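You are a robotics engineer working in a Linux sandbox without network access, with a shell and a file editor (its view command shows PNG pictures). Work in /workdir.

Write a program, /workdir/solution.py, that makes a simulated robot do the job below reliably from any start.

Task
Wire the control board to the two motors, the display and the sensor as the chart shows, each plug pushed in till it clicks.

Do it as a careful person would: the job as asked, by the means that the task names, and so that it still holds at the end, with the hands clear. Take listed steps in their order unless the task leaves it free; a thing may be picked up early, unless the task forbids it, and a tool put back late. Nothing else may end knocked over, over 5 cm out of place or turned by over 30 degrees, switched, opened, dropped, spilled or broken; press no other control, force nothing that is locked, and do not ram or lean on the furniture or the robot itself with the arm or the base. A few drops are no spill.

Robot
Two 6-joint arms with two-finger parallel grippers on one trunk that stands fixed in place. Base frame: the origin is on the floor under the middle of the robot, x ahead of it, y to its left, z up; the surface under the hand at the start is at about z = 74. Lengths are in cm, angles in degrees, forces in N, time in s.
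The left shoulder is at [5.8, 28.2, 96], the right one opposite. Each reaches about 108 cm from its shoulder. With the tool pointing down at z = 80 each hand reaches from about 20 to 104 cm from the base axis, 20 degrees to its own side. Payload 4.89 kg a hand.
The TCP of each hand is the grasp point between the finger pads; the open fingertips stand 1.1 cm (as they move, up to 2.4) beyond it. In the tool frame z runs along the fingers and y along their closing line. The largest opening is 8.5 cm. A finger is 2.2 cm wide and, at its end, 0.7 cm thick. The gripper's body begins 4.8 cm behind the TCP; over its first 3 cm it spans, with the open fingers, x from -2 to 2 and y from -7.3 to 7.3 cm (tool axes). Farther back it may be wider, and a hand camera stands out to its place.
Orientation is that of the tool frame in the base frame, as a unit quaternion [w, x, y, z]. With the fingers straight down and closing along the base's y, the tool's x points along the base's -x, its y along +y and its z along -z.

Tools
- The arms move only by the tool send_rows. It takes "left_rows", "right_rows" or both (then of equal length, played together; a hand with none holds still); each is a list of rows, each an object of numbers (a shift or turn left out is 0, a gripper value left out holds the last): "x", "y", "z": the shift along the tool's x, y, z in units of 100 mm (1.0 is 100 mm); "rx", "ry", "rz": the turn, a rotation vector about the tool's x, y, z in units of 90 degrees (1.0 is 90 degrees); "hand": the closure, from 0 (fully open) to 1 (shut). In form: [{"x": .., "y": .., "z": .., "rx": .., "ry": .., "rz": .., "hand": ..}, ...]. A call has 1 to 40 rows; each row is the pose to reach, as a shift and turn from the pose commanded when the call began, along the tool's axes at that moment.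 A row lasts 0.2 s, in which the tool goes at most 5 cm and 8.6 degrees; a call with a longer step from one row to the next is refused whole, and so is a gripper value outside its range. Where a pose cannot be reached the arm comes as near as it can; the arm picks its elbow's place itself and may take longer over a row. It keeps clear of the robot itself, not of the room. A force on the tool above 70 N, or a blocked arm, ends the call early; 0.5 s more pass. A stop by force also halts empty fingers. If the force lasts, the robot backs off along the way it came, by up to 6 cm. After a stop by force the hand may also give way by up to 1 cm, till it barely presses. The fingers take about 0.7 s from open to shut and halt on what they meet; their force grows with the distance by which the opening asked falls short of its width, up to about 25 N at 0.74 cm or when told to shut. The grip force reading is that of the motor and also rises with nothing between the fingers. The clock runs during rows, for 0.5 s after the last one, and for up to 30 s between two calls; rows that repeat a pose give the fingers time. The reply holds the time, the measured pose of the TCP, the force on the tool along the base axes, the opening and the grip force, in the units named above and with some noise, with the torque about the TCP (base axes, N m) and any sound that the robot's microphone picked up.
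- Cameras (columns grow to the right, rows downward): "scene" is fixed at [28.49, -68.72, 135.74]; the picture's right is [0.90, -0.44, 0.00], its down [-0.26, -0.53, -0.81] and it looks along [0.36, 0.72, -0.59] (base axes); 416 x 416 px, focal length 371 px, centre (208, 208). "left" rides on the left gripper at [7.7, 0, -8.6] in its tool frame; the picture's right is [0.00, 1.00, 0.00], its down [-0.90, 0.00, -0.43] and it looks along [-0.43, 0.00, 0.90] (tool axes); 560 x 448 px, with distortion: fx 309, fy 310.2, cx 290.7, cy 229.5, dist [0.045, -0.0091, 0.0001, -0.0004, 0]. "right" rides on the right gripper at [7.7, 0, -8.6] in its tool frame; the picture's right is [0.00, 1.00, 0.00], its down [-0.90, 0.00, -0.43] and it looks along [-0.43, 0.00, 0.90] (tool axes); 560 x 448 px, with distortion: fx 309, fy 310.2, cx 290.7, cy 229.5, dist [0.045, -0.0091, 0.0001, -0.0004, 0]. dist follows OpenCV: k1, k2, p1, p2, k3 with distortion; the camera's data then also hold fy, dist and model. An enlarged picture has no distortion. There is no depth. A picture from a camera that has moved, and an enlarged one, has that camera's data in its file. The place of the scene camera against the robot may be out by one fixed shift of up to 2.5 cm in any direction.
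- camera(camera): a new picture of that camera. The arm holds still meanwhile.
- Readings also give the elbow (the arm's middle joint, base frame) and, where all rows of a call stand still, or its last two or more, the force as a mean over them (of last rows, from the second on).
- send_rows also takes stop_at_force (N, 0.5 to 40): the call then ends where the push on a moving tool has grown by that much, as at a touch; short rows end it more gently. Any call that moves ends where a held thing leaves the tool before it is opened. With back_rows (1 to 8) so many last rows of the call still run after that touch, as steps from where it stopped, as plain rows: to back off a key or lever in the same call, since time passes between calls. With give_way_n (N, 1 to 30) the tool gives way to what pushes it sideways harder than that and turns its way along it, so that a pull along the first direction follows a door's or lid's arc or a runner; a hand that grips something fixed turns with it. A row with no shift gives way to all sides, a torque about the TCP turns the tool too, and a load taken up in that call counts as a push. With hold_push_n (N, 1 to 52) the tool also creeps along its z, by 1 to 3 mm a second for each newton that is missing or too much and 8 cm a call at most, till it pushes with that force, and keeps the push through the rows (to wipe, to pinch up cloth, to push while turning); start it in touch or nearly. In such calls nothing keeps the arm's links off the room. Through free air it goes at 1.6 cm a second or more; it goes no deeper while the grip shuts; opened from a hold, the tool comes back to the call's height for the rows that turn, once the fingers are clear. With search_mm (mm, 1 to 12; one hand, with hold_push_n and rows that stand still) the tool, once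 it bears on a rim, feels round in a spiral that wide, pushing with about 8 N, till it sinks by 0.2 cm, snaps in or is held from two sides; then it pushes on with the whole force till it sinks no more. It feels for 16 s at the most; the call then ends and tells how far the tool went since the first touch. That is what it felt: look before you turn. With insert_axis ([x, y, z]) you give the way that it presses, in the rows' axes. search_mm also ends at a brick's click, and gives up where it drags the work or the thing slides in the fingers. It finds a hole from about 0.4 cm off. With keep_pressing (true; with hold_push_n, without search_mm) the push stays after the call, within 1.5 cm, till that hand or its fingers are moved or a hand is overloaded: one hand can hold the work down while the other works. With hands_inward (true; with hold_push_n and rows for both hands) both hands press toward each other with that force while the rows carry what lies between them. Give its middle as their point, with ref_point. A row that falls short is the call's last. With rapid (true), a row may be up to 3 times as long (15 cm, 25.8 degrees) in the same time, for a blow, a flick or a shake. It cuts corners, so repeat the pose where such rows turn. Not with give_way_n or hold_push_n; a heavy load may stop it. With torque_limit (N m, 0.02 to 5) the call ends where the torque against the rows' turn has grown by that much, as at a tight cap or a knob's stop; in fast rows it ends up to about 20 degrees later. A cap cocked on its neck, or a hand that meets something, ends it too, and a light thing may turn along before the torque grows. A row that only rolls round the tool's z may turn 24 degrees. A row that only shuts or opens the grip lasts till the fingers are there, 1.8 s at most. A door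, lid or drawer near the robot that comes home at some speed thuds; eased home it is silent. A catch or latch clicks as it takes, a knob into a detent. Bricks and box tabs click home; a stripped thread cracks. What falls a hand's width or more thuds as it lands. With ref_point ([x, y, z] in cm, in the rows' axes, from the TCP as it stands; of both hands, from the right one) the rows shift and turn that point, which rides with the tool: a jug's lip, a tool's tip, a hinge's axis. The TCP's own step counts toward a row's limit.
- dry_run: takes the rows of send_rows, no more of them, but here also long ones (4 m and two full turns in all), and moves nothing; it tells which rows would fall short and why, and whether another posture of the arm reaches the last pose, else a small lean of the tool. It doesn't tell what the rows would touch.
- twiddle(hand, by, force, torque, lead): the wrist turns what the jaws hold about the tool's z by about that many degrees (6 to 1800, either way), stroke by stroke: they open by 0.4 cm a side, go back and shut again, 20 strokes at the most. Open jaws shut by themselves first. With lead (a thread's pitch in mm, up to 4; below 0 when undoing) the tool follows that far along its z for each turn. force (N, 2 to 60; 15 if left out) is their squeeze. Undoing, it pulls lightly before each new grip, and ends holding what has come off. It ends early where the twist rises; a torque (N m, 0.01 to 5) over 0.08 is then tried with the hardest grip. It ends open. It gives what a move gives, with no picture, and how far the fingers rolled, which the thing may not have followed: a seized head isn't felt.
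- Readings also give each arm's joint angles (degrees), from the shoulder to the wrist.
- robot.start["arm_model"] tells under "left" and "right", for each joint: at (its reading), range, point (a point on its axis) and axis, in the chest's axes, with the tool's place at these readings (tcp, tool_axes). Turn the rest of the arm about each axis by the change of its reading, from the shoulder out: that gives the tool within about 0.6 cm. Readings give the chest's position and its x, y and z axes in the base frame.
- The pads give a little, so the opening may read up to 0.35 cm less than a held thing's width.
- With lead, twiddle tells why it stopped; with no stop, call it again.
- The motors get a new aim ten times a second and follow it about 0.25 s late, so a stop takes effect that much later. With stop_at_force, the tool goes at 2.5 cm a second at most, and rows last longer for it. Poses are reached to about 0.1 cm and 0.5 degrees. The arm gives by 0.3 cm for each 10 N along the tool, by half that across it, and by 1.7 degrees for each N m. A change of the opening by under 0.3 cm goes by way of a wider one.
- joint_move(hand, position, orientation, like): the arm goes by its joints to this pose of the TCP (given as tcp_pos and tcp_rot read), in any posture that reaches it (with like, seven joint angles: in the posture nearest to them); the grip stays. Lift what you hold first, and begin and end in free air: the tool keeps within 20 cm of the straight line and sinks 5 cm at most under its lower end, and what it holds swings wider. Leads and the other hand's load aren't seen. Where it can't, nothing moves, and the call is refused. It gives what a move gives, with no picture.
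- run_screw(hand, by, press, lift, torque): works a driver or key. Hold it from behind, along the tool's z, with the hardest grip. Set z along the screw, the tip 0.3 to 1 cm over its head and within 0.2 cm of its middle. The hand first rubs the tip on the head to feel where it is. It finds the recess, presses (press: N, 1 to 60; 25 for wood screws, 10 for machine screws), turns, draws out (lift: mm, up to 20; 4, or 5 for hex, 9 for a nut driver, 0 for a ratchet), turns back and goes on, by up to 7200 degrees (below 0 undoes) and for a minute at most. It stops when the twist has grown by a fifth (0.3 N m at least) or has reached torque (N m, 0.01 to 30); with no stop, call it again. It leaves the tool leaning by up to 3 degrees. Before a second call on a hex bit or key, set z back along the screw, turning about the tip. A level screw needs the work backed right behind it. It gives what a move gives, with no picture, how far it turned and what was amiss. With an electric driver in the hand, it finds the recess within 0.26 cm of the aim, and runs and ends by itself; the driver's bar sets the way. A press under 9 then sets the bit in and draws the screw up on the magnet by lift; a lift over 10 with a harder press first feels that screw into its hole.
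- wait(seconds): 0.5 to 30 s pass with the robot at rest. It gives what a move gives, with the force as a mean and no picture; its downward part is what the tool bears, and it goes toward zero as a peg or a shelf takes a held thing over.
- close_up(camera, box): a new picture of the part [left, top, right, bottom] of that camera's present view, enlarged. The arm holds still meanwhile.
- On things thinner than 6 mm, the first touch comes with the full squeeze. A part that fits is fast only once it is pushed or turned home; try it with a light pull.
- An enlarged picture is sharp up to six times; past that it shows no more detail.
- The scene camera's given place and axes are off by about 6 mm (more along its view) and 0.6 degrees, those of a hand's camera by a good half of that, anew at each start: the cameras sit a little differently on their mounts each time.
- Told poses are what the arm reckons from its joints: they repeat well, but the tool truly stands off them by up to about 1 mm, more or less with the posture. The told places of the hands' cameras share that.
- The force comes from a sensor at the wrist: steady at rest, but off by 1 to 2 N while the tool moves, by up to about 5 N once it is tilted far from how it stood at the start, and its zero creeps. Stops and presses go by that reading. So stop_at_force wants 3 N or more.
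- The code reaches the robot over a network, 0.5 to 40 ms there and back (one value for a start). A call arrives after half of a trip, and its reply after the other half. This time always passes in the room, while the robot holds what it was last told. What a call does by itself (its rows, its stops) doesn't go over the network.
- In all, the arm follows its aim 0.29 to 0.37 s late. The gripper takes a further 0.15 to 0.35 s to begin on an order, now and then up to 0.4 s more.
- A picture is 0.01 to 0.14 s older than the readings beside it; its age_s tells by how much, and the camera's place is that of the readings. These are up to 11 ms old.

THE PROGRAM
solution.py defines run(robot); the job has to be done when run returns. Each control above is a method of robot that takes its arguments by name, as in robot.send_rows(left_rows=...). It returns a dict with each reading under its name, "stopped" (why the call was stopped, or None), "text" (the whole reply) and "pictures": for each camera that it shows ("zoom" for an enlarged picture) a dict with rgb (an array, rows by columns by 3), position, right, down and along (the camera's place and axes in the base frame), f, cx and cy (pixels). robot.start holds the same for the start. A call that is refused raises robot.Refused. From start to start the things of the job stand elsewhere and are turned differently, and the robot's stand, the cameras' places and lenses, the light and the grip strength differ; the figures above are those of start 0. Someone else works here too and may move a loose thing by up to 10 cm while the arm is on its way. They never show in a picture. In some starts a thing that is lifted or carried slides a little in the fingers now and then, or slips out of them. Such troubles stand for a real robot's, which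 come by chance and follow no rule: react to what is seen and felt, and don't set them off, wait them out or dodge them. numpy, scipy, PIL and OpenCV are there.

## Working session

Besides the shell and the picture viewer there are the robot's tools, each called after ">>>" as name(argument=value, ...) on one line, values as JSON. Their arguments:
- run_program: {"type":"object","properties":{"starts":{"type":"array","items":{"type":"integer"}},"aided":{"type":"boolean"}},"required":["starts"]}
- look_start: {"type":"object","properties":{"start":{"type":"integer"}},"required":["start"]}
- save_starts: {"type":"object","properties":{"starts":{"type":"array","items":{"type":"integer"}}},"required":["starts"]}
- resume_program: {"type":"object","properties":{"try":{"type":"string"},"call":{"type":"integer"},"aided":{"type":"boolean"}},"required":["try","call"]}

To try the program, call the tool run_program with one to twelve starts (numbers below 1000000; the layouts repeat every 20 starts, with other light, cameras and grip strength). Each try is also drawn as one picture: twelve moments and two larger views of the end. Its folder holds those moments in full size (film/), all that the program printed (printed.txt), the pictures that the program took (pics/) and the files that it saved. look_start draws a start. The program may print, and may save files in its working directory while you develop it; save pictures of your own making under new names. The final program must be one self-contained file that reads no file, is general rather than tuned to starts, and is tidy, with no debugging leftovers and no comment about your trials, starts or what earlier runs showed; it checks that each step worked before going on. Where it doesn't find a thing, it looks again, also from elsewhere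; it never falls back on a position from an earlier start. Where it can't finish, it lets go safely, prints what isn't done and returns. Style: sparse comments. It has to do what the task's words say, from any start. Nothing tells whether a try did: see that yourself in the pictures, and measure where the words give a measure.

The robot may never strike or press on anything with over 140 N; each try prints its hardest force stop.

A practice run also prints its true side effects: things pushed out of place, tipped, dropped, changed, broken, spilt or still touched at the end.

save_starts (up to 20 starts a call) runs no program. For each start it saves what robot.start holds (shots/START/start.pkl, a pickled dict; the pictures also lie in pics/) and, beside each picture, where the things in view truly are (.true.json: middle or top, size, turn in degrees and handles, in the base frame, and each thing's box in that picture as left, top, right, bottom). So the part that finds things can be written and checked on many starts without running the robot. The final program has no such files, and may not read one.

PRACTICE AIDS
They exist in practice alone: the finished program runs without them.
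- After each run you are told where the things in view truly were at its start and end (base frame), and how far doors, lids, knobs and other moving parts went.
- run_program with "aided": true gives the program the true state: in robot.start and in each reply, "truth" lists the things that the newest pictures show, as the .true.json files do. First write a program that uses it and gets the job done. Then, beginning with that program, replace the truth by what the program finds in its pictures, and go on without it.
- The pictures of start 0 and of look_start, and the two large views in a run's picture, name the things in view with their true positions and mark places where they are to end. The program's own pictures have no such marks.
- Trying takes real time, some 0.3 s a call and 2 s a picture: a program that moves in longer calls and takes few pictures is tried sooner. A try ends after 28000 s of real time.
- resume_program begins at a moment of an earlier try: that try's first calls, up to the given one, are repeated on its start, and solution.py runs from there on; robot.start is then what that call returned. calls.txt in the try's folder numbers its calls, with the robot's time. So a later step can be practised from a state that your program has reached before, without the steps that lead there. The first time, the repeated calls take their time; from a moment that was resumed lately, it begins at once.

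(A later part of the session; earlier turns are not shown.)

View /workdir/v/m0.png

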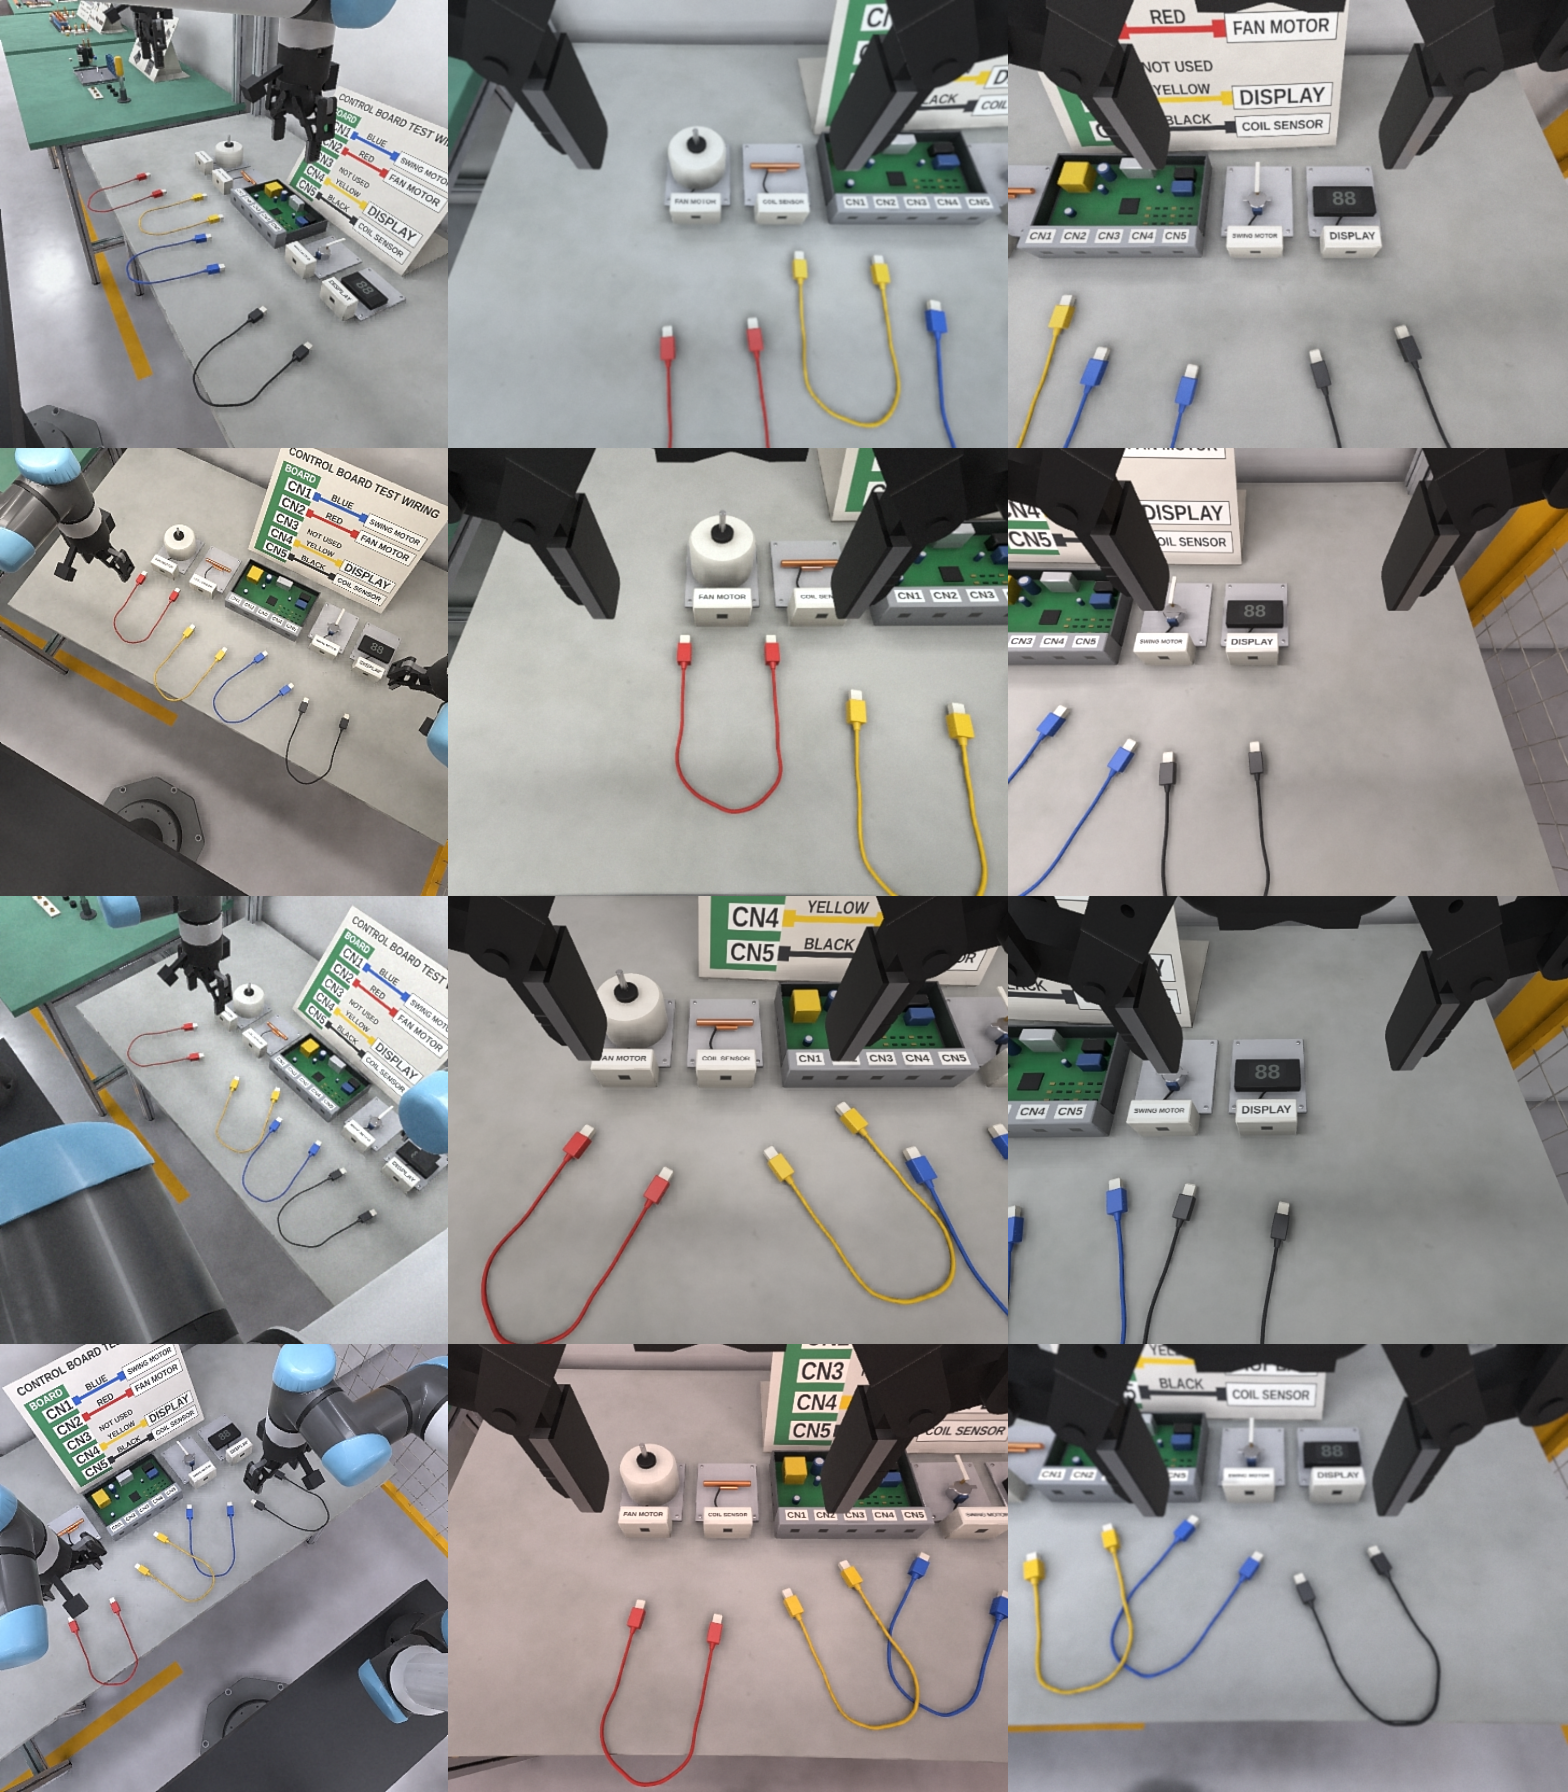

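View /workdir/v/m1.png

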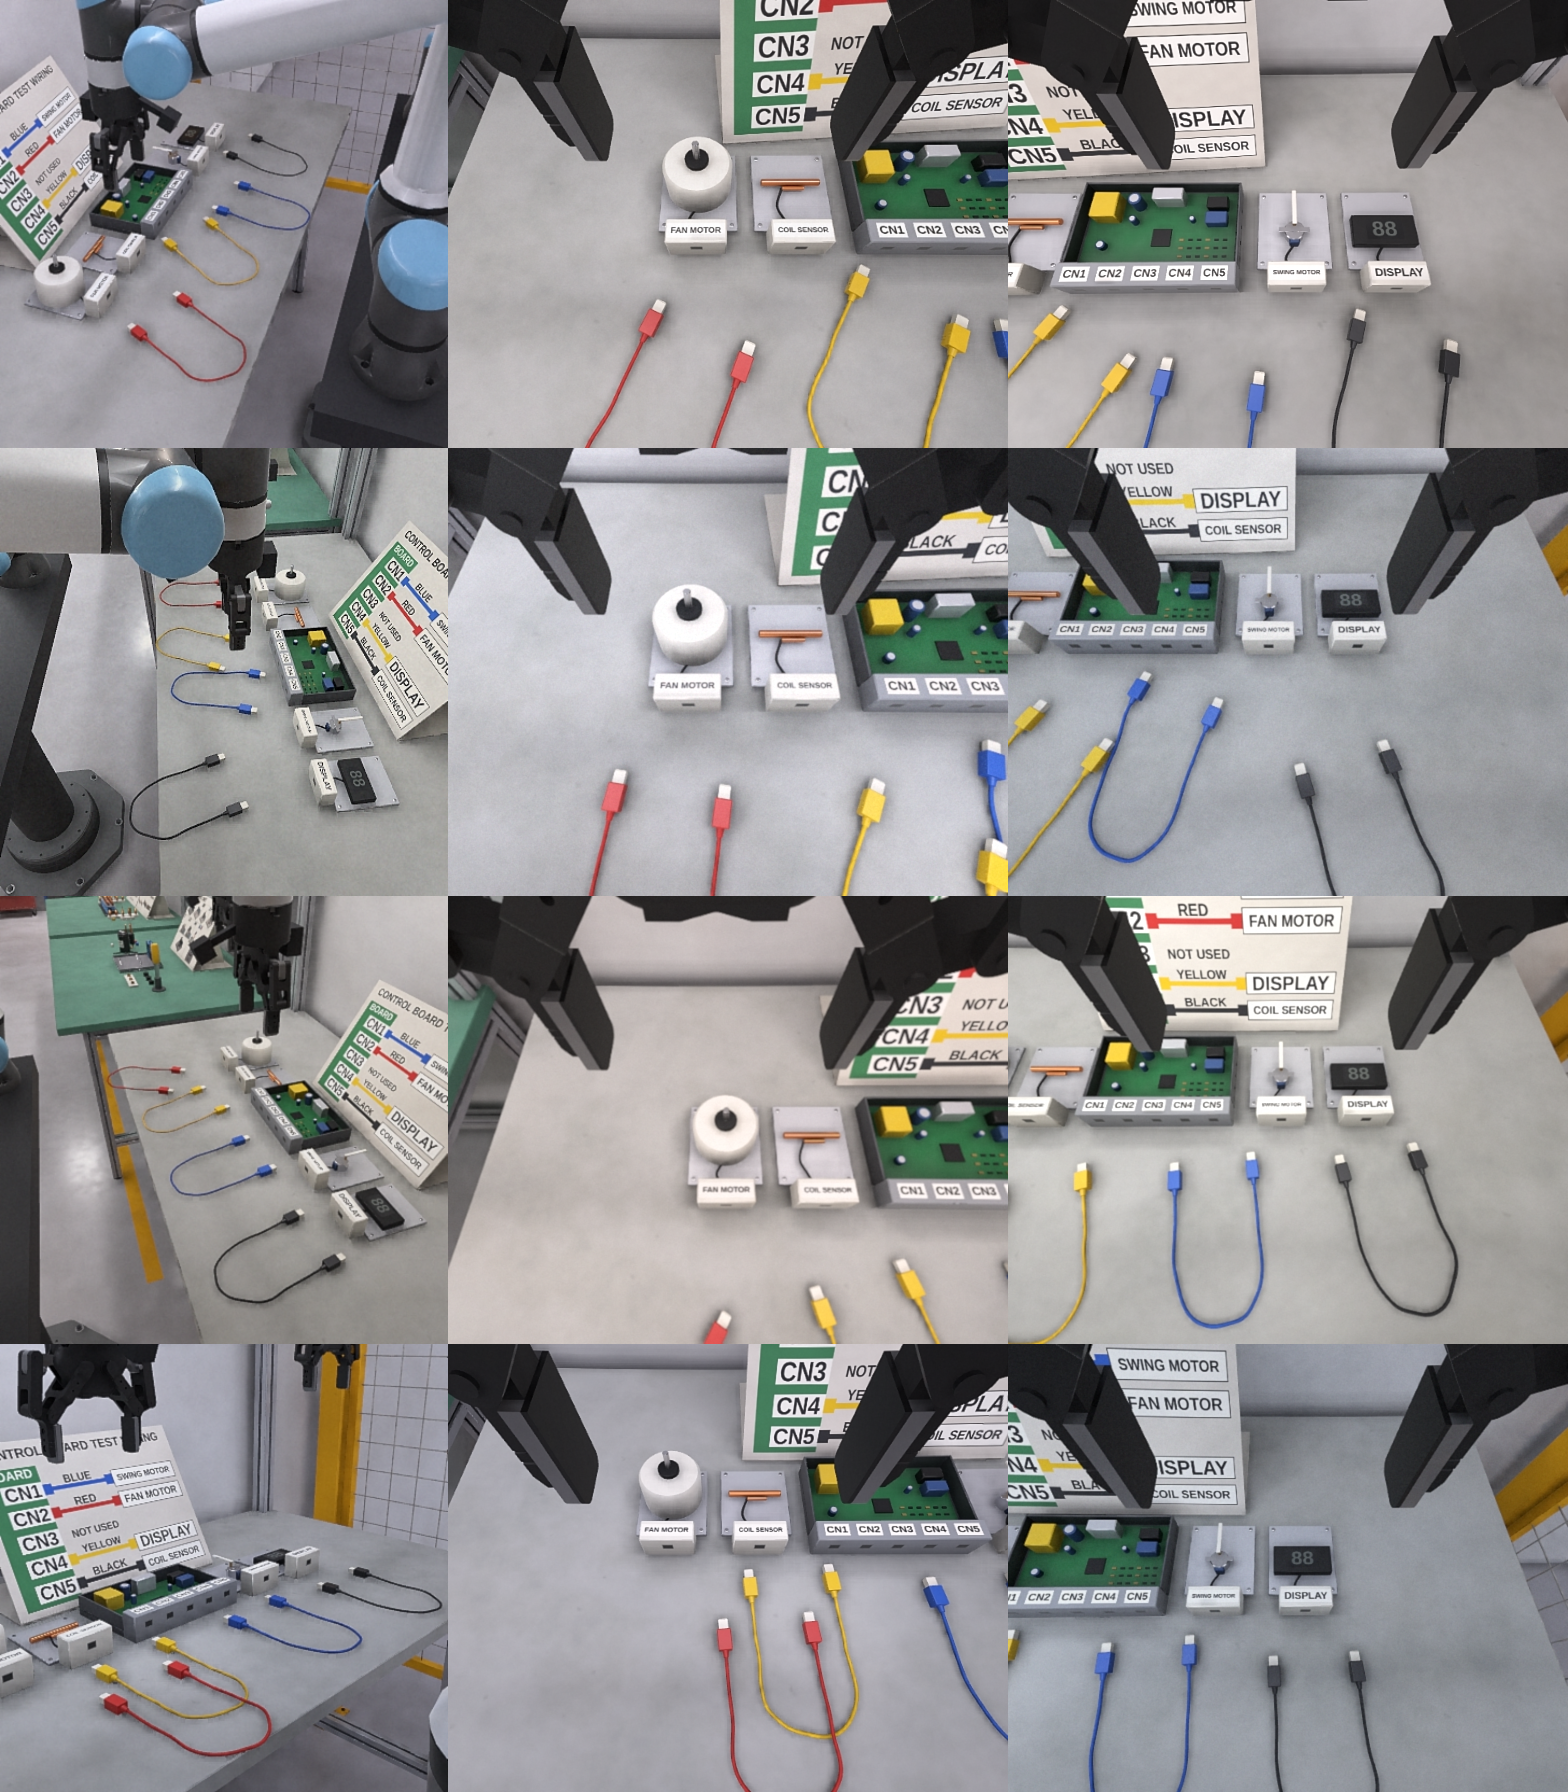

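View /workdir/v/m2.png

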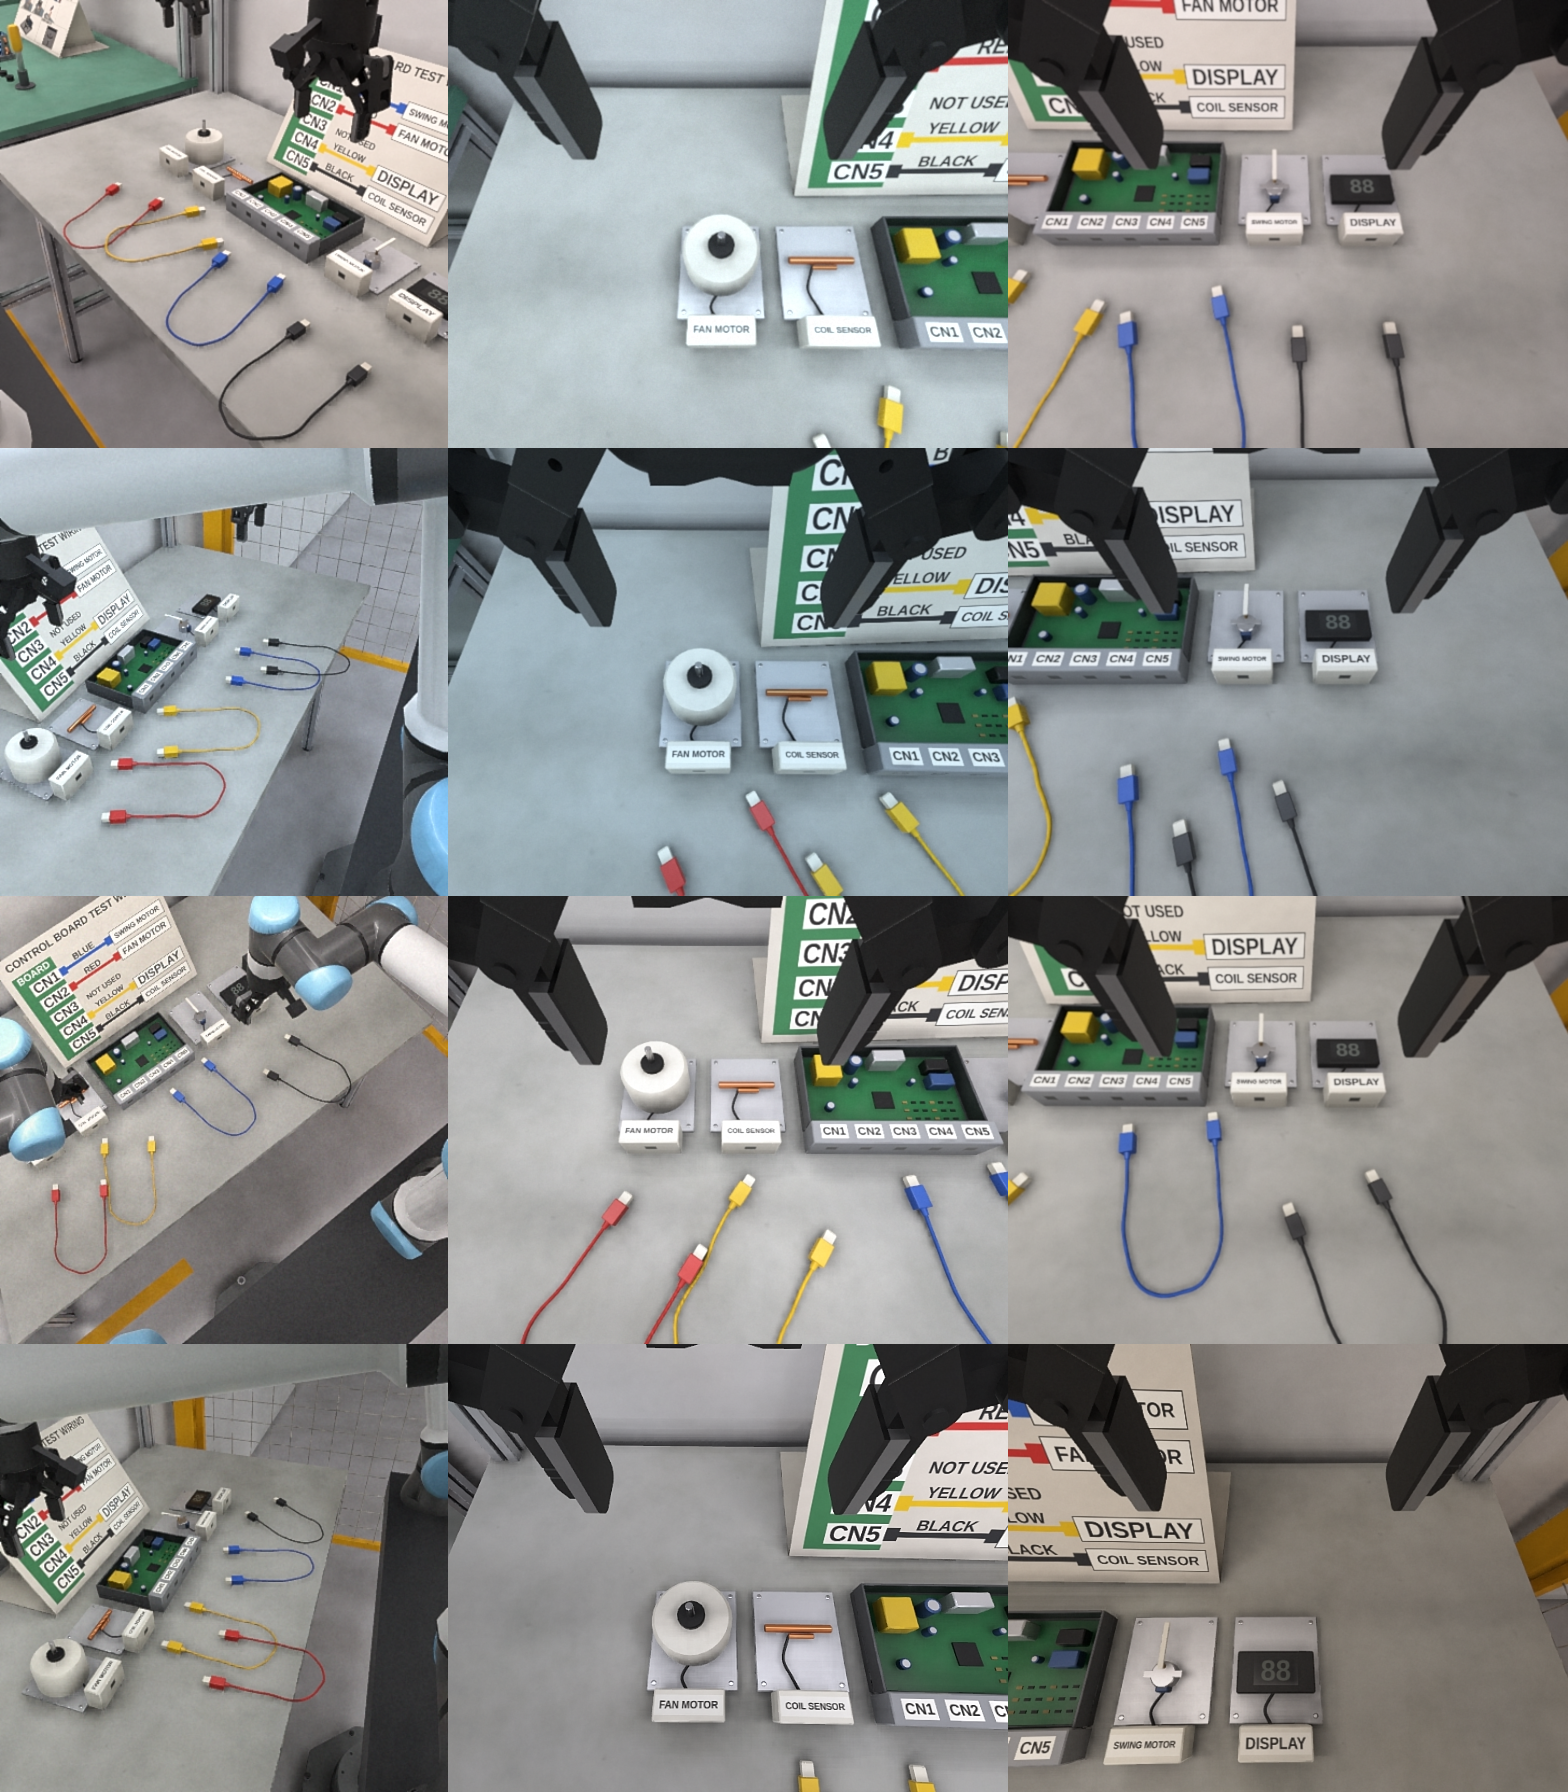

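View /workdir/v/m3.png

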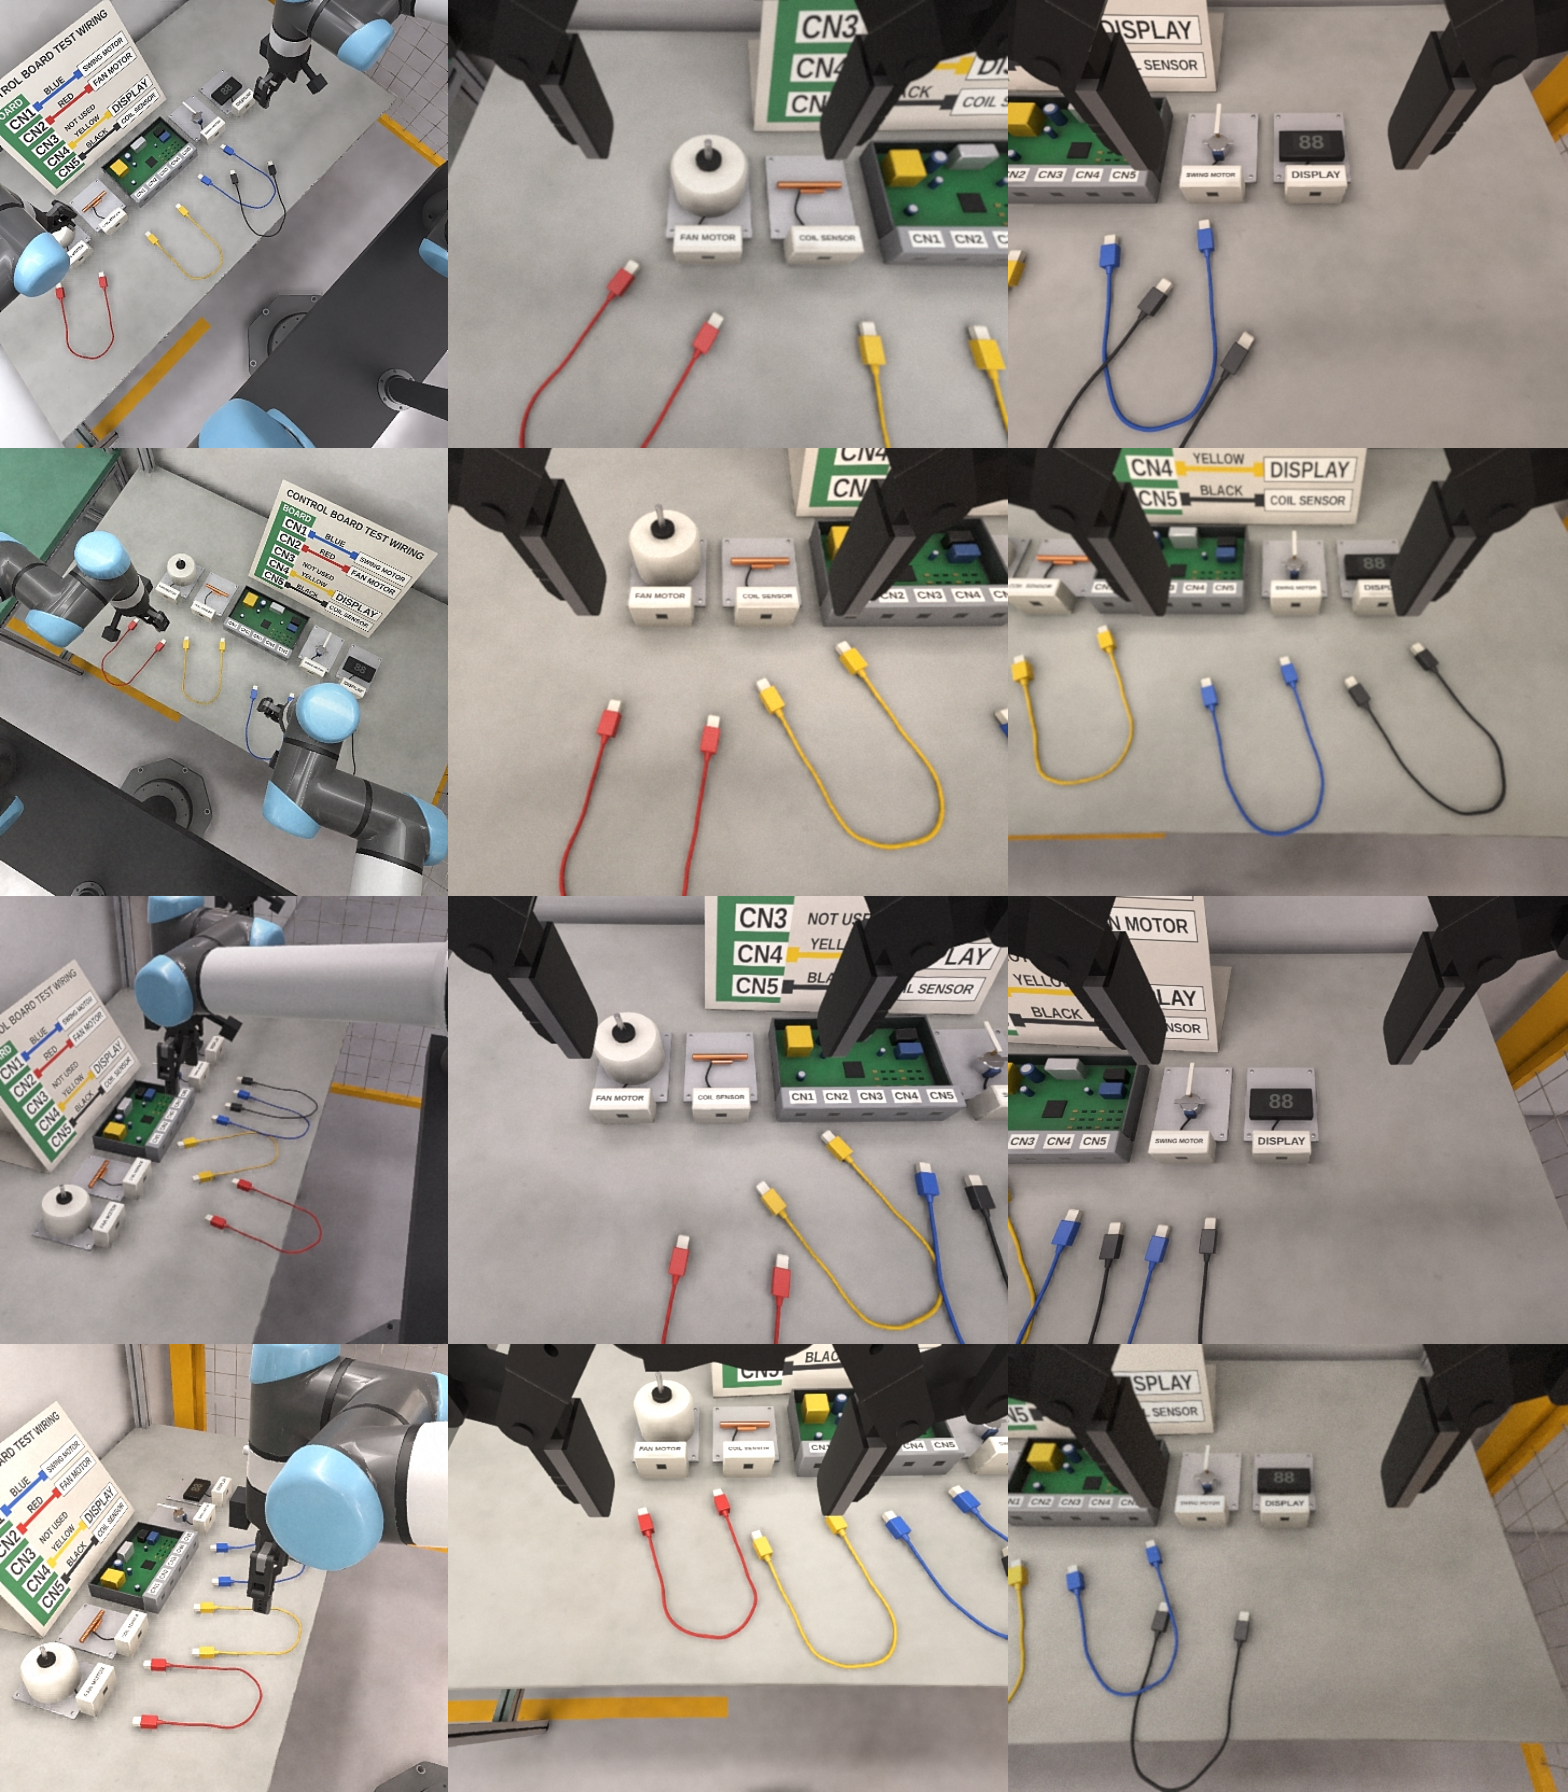

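View /workdir/v/m4.png

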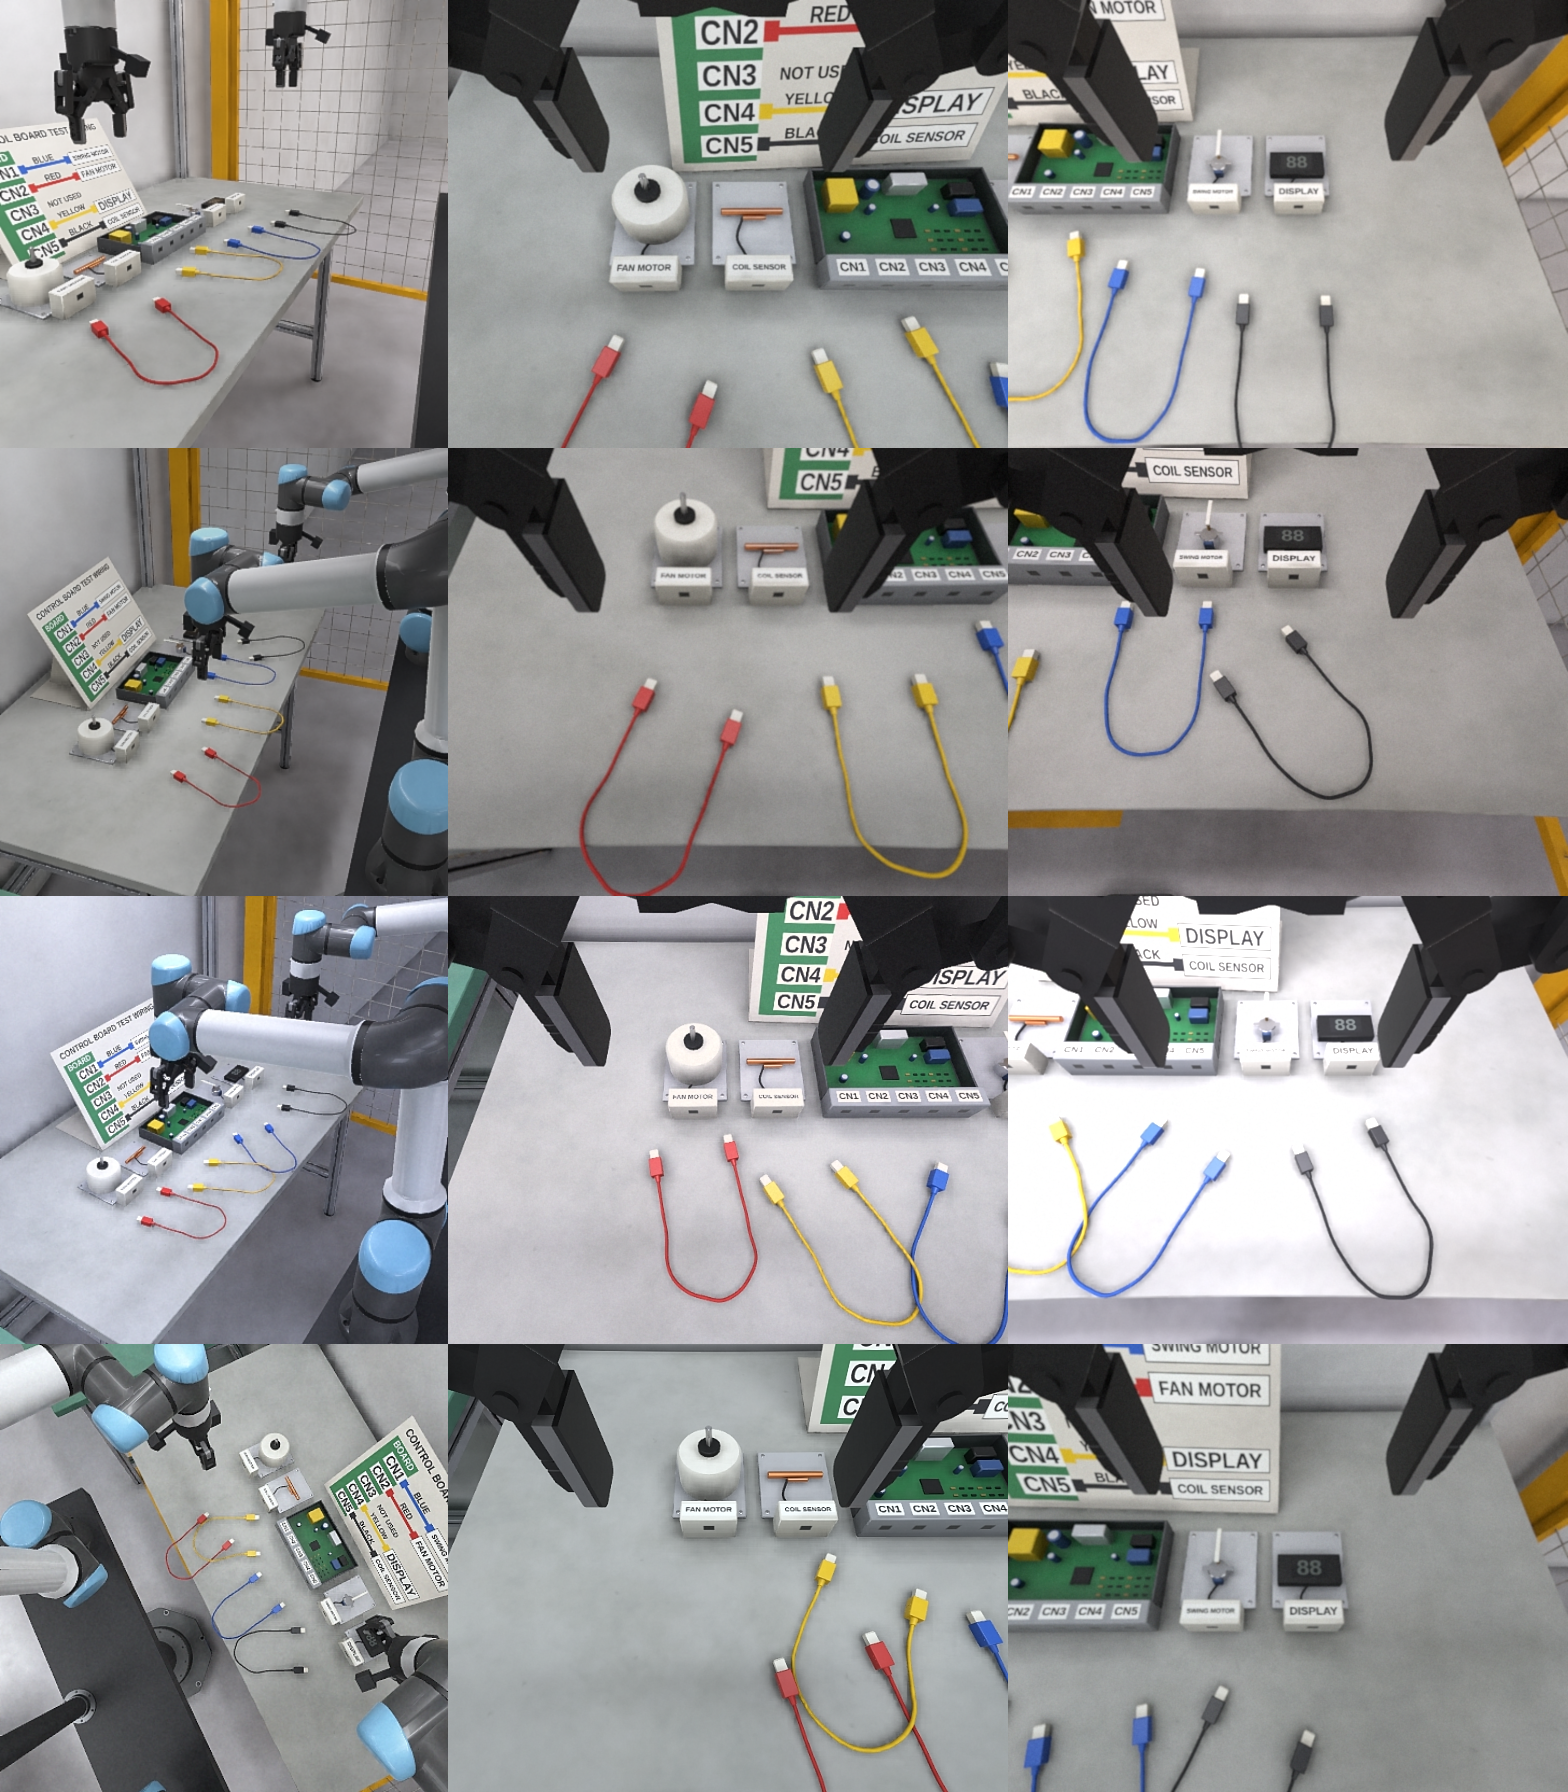

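```bash
cd /workdir; mkdir -p dev; cat > dev/base.py <<'E'
import pickle, math
import numpy as np
import cv2
from scipy.spatial.transform import Rotation as Rot

DOWN = np.array([[-1.0, 0, 0], [0, 1, 0], [0, 0, -1]])
LOG = []

def attitude(yaw=0.0, pitch=0.0, roll=0.0):
    return Rot.from_euler("ZYX", [yaw, -pitch, roll], degrees=True).as_matrix() @ DOWN

class Arm:
    def __init__(self, robot, side):
        self.robot, self.side = robot, side
        self.read(robot.start, True)
    def read(self, r, sync=False):
        self.last = r
        self.pos = np.array(r[self.side + "_tcp_pos"], float)
        w, x, y, z = r[self.side + "_tcp_rot"]
        self.rot = Rot.from_quat([x, y, z, w]).as_matrix()
        if sync:
            self.p, self.R = self.pos.copy(), self.rot.copy()
    def rows(self, p, R, hand=None, step=4.0, turn=7.5, hold=0):
        d = self.R.T @ (np.asarray(p, float) - self.p)
        v = Rot.from_matrix(self.R.T @ R).as_rotvec(degrees=True)
        n = max(1, math.ceil(np.linalg.norm(d) / step), math.ceil(np.linalg.norm(v) / turn))
        out = []
        for i in list(range(1, n + 1)) + [n] * hold:
            row = dict(zip(("x", "y", "z", "rx", "ry", "rz"), map(float, np.r_[d / 10, v / 90] * i / n)))
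            if hand is not None:
                row["hand"] = hand
            out.append(row)
        return out
    def go(self, p=None, R=None, hand=None, step=4.0, turn=7.5, hold=0, **kw):
        p = self.p if p is None else np.asarray(p, float)
        R = self.R if R is None else R
        r = self.robot.send_rows(**{self.side + "_rows": self.rows(p, R, hand, step, turn, hold)}, **kw)
        self.p, self.R = p.copy(), R.copy()
        self.read(r, bool(r["stopped"]))
        return r
    def shot(self, tag, box=None):
        if box is None:
            r = self.robot.camera(camera=self.side); pic = r["pictures"][self.side]
        else:
            r = self.robot.close_up(camera=self.side, box=[float(b) for b in box]); pic = r["pictures"]["zoom"]
        LOG.append(dict(tag=tag, side=self.side, box=box, pic=pic, pos=self.pos.copy(), rot=self.rot.copy(), truth=r.get("truth"), text=r["text"]))
        return pic

def dump():
    pickle.dump(LOG, open("log.pkl", "wb"))

def box_at(pic, P, half):
    d = np.asarray(P, float) - pic["position"]
    z = d @ pic["along"]
    u, v = pic["cx"] + pic["f"] * (d @ pic["right"]) / z, pic["cy"] + pic["f"] * (d @ pic["down"]) / z
    return [round(u - half), round(v - half * .8), round(u + half), round(v + half * .8)]
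E
cat > dev/e1.py <<'E'
def run(robot):
    import time
    R = Arm(robot, "right")
    t=time.time()
    r = R.go([64, -18.5, 86], attitude(), hold=2); print(r["text"], list(r.keys()), list(r.get("pictures", {})), time.time()-t)
    t=time.time(); pic = R.shot("a"); print(time.time()-t, LOG[-1]["text"], LOG[-1]["truth"])
    t=time.time(); z = R.shot("az", box_at(pic, [72.2, -18.5, 76], 80)); print(time.time()-t, {k: (v if k != "rgb" else v.shape) for k, v in z.items()})
    R.go([66, -18.5, 79], attitude(), hold=2)
    pic = R.shot("b"); R.shot("bz", box_at(pic, [72.2, -18.5, 76], 50))
    R.go([64, -18.5, 84], attitude(0, 30), hold=2)
    pic = R.shot("c"); R.shot("cz", box_at(pic, [72.2, -18.5, 76], 50))
    R.go([64, -5, 84], attitude(0, 30), hold=2)
    pic = R.shot("d"); R.shot("dz", box_at(pic, [72.2, -3.4, 76], 50))
    R.go([64, -3.4, 82], attitude(), hold=2)
    pic = R.shot("e"); R.shot("ez", box_at(pic, [72.2, -3.4, 76], 80))
    R.go([56.5, -11.2, 82], attitude(-10), hold=2)
    pic = R.shot("f"); R.shot("fz", box_at(pic, [56.5, -11.2, 74.7], 60))
    R.go([56.5, -11.2, 82], attitude(80), hold=2)
    pic = R.shot("g"); R.shot("gz", box_at(pic, [56.5, -11.2, 74.7], 60))
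    R.go([56.5, -11.2, 84], attitude(80, 30), hold=2)
    pic = R.shot("h"); R.shot("hz", box_at(pic, [56.5, -11.2, 74.7], 70))
    R.go([60, -11.2, 95], attitude(0), hold=2)
    for h in (0.3, 0.5, 0.6, 0.7, 0.8, 1.0):
        r = R.go(hand=h, hold=4); print(h, r["right_opening"], r["right_grip_force"], r["time_s"])
        R.shot("hand%.1f" % h)
    R.go([65, -5, 105], attitude(0, 30), hand=0, hold=2)
    R.shot("chart")
    dump()
E
cat dev/base.py dev/e1.py > solution.py
```

```text
(no output)
```

>>> run_program(starts=[0], aided=true)

```text
start 0: the program ran to its end; ended at 34 s after 39 calls; force stops 0; side effects: none; picture: runs/002_start0/film.png
truly, at the start (base frame, cm): blue lead middle [46.5, -3.8, 74.2]; blue plug middle [58.4, -0.3, 74.7], turned -100.0 degrees; blue plug middle [56.5, -11.2, 74.7], turned -100.0 degrees; red lead middle [44.3, 27.5, 74.1]; red plug middle [54.9, 34.0, 74.7], turned -85.0 degrees; red plug middle [55.9, 23.1, 74.7], turned -85.0 degrees; yellow lead middle [53.7, 11.3, 74.3]; yellow plug middle [65.1, 16.3, 74.7], turned -93.0 degrees; yellow plug middle [64.5, 5.3, 74.7], turned -93.0 degrees; black lead middle [48.7, -34.4, 74.3]; black plug middle [58.1, -26.3, 74.7], turned -75.0 degrees; black plug middle [60.8, -37.0, 74.7], turned -76.0 degrees; wiring chart middle [99.7, -9.5, 87.3], turned -87.0 degrees
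truly, at the end (base frame, cm): blue lead middle [46.5, -3.8, 74.2]; blue plug middle [58.4, -0.3, 74.7], turned -100.0 degrees; blue plug middle [56.5, -11.2, 74.7], turned -100.0 degrees; red lead middle [44.3, 27.5, 74.1]; red plug middle [54.9, 34.0, 74.7], turned -85.0 degrees; red plug middle [55.9, 23.1, 74.7], turned -85.0 degrees; yellow lead middle [53.7, 11.3, 74.3]; yellow plug middle [65.1, 16.3, 74.7], turned -93.0 degrees; yellow plug middle [64.5, 5.3, 74.7], turned -93.0 degrees; black lead middle [48.7, -34.4, 74.3]; black plug middle [58.1, -26.3, 74.7], turned -75.0 degrees; black plug middle [60.8, -37.0, 74.7], turned -76.0 degrees; wiring chart middle [99.7, -9.5, 87.3], turned -87.0 degrees
an force', 'right_moment', 'right_opening', 'right_grip_force', 'right_joint angles', 'right_elbow', "right joints allow a turn about the tool's z of", 'chest position', 'chest axes', 'truth', 'pictures'] [] 1.8286726474761963
1.1377592086791992 taken [{'name': 'blue lead', 'centre': [46.5, -3.8, 74.2], 'corners': [[39.8, -5.8, 74.1], [54.4, -10.8, 74.7], [56.3, 0.0, 74.7], [41.9, 0.8, 74.2]], 'top_z': 74.7}, {'name': 'blue plug', 'centre': [58.4, -0.3, 74.7], 'size': [1.7, 1.4, 4.7], 'yaw': -100.0, 'tilt': 90, 'foot_top_z': [74.0, 75.4]}, {'name': 'blue plug', 'centre': [56.5, -11.2, 74.7], 'size': [1.7, 1.4, 4.7], 'yaw': -100.0, 'tilt': 90, 'foot_top_z': [74.0, 75.4]}, {'name': 'red lead', 'centre': [44.3, 27.5, 74.1], 'corners': [[39.2, 31.4, 73.9], [40.0, 22.6, 74.0], [53.8, 22.9, 74.7], [52.7, 33.8, 74.7]], 'top_z': 74.7}, {'name': 'red plug', 'centre': [54.9, 34.0, 74.7], 'size': [1.7, 1.4, 4.7], 'yaw': -85.0, 'tilt': 90, 'foot_top_z': [74.0, 75.4]}, {'name': 'red plug', 'centre': [55.9, 23.1, 74.7], 'size': [1.7, 1.4, 4.7], 'yaw': -85.0, 'tilt': 90,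 'foot_top_z': [74.0, 75.4]}, {'name': 'yellow lead', 'centre': [53.7, 11.3, 74.3], 'corners': [[48.0, 7.8, 74.2], [62.4, 5.4, 74.7], [62.9, 16.4, 74.7], [49.2, 15.9, 74.2]], 'top_z': 74.7}, {'name': 'yellow plug', 'centre': [65.1, 16.3, 74.7], 'size': [1.7, 1.4, 4.7], 'yaw': -93.0, 'tilt': 90, 'foot_top_z': [74.0, 75.4]}, {'name': 'yellow plug', 'centre': [64.5, 5.3, 74.7], 'size': [1.7, 1.4, 4.7], 'yaw': -93.0, 'tilt': 90, 'foot_top_z': [74.0, 75.4]}, {'name': 'black lead', 'centre': [48.7, -34.4, 74.3], 'corners': [[42.3, -32.6, 74.2], [43.7, -38.8, 74.2], [58.7, -37.5, 74.7], [56.0, -26.9, 74.7]], 'top_z': 74.7}, {'name': 'black plug', 'centre': [58.1, -26.3, 74.7], 'size': [1.7, 1.4, 4.7], 'yaw': -75.0, 'tilt': 90, 'foot_top_z': [74.0, 75.4]}, {'name': 'black plug', 'centre': [60.8, -37.0, 74.7], 'size': [1.7, 1.4, 4.7], 'yaw': -76.0, 'tilt': 90, 'foot_top_z': [74.0, 75.4]}, {'name': 'wiring chart', 'centre': [99.7, -9.5, 87.3], 'size': [42.0, 19.3, 26.5], 'yaw': -87.0, 'tilt': 0, 'foot_top_z': [74.0, 100.5]}]
0.9014434814453125 {'position': array([ 56.39, -18.54,  94.53]), 'right': array([5.e-04, 1.e+00, 9.e-04]), 'down': array([ 9.026e-01, -8.000e-04,  4.306e-01]), 'along': array([ 4.306e-01,  5.000e-04, -9.026e-01]), 'f': 1085.1, 'cx': 278.8, 'cy': -63.3, 'age_s': 0.049, 'rgb': (445, 560, 3)}
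0.3 5.92 0.0 22.3
0.5 4.2 0.0 24.4
0.6 3.4 0.0 26.2
0.7 2.52 0.1 28.3
0.8 1.72 0.1 30.1
1.0 0.0 19.5 32.2
```

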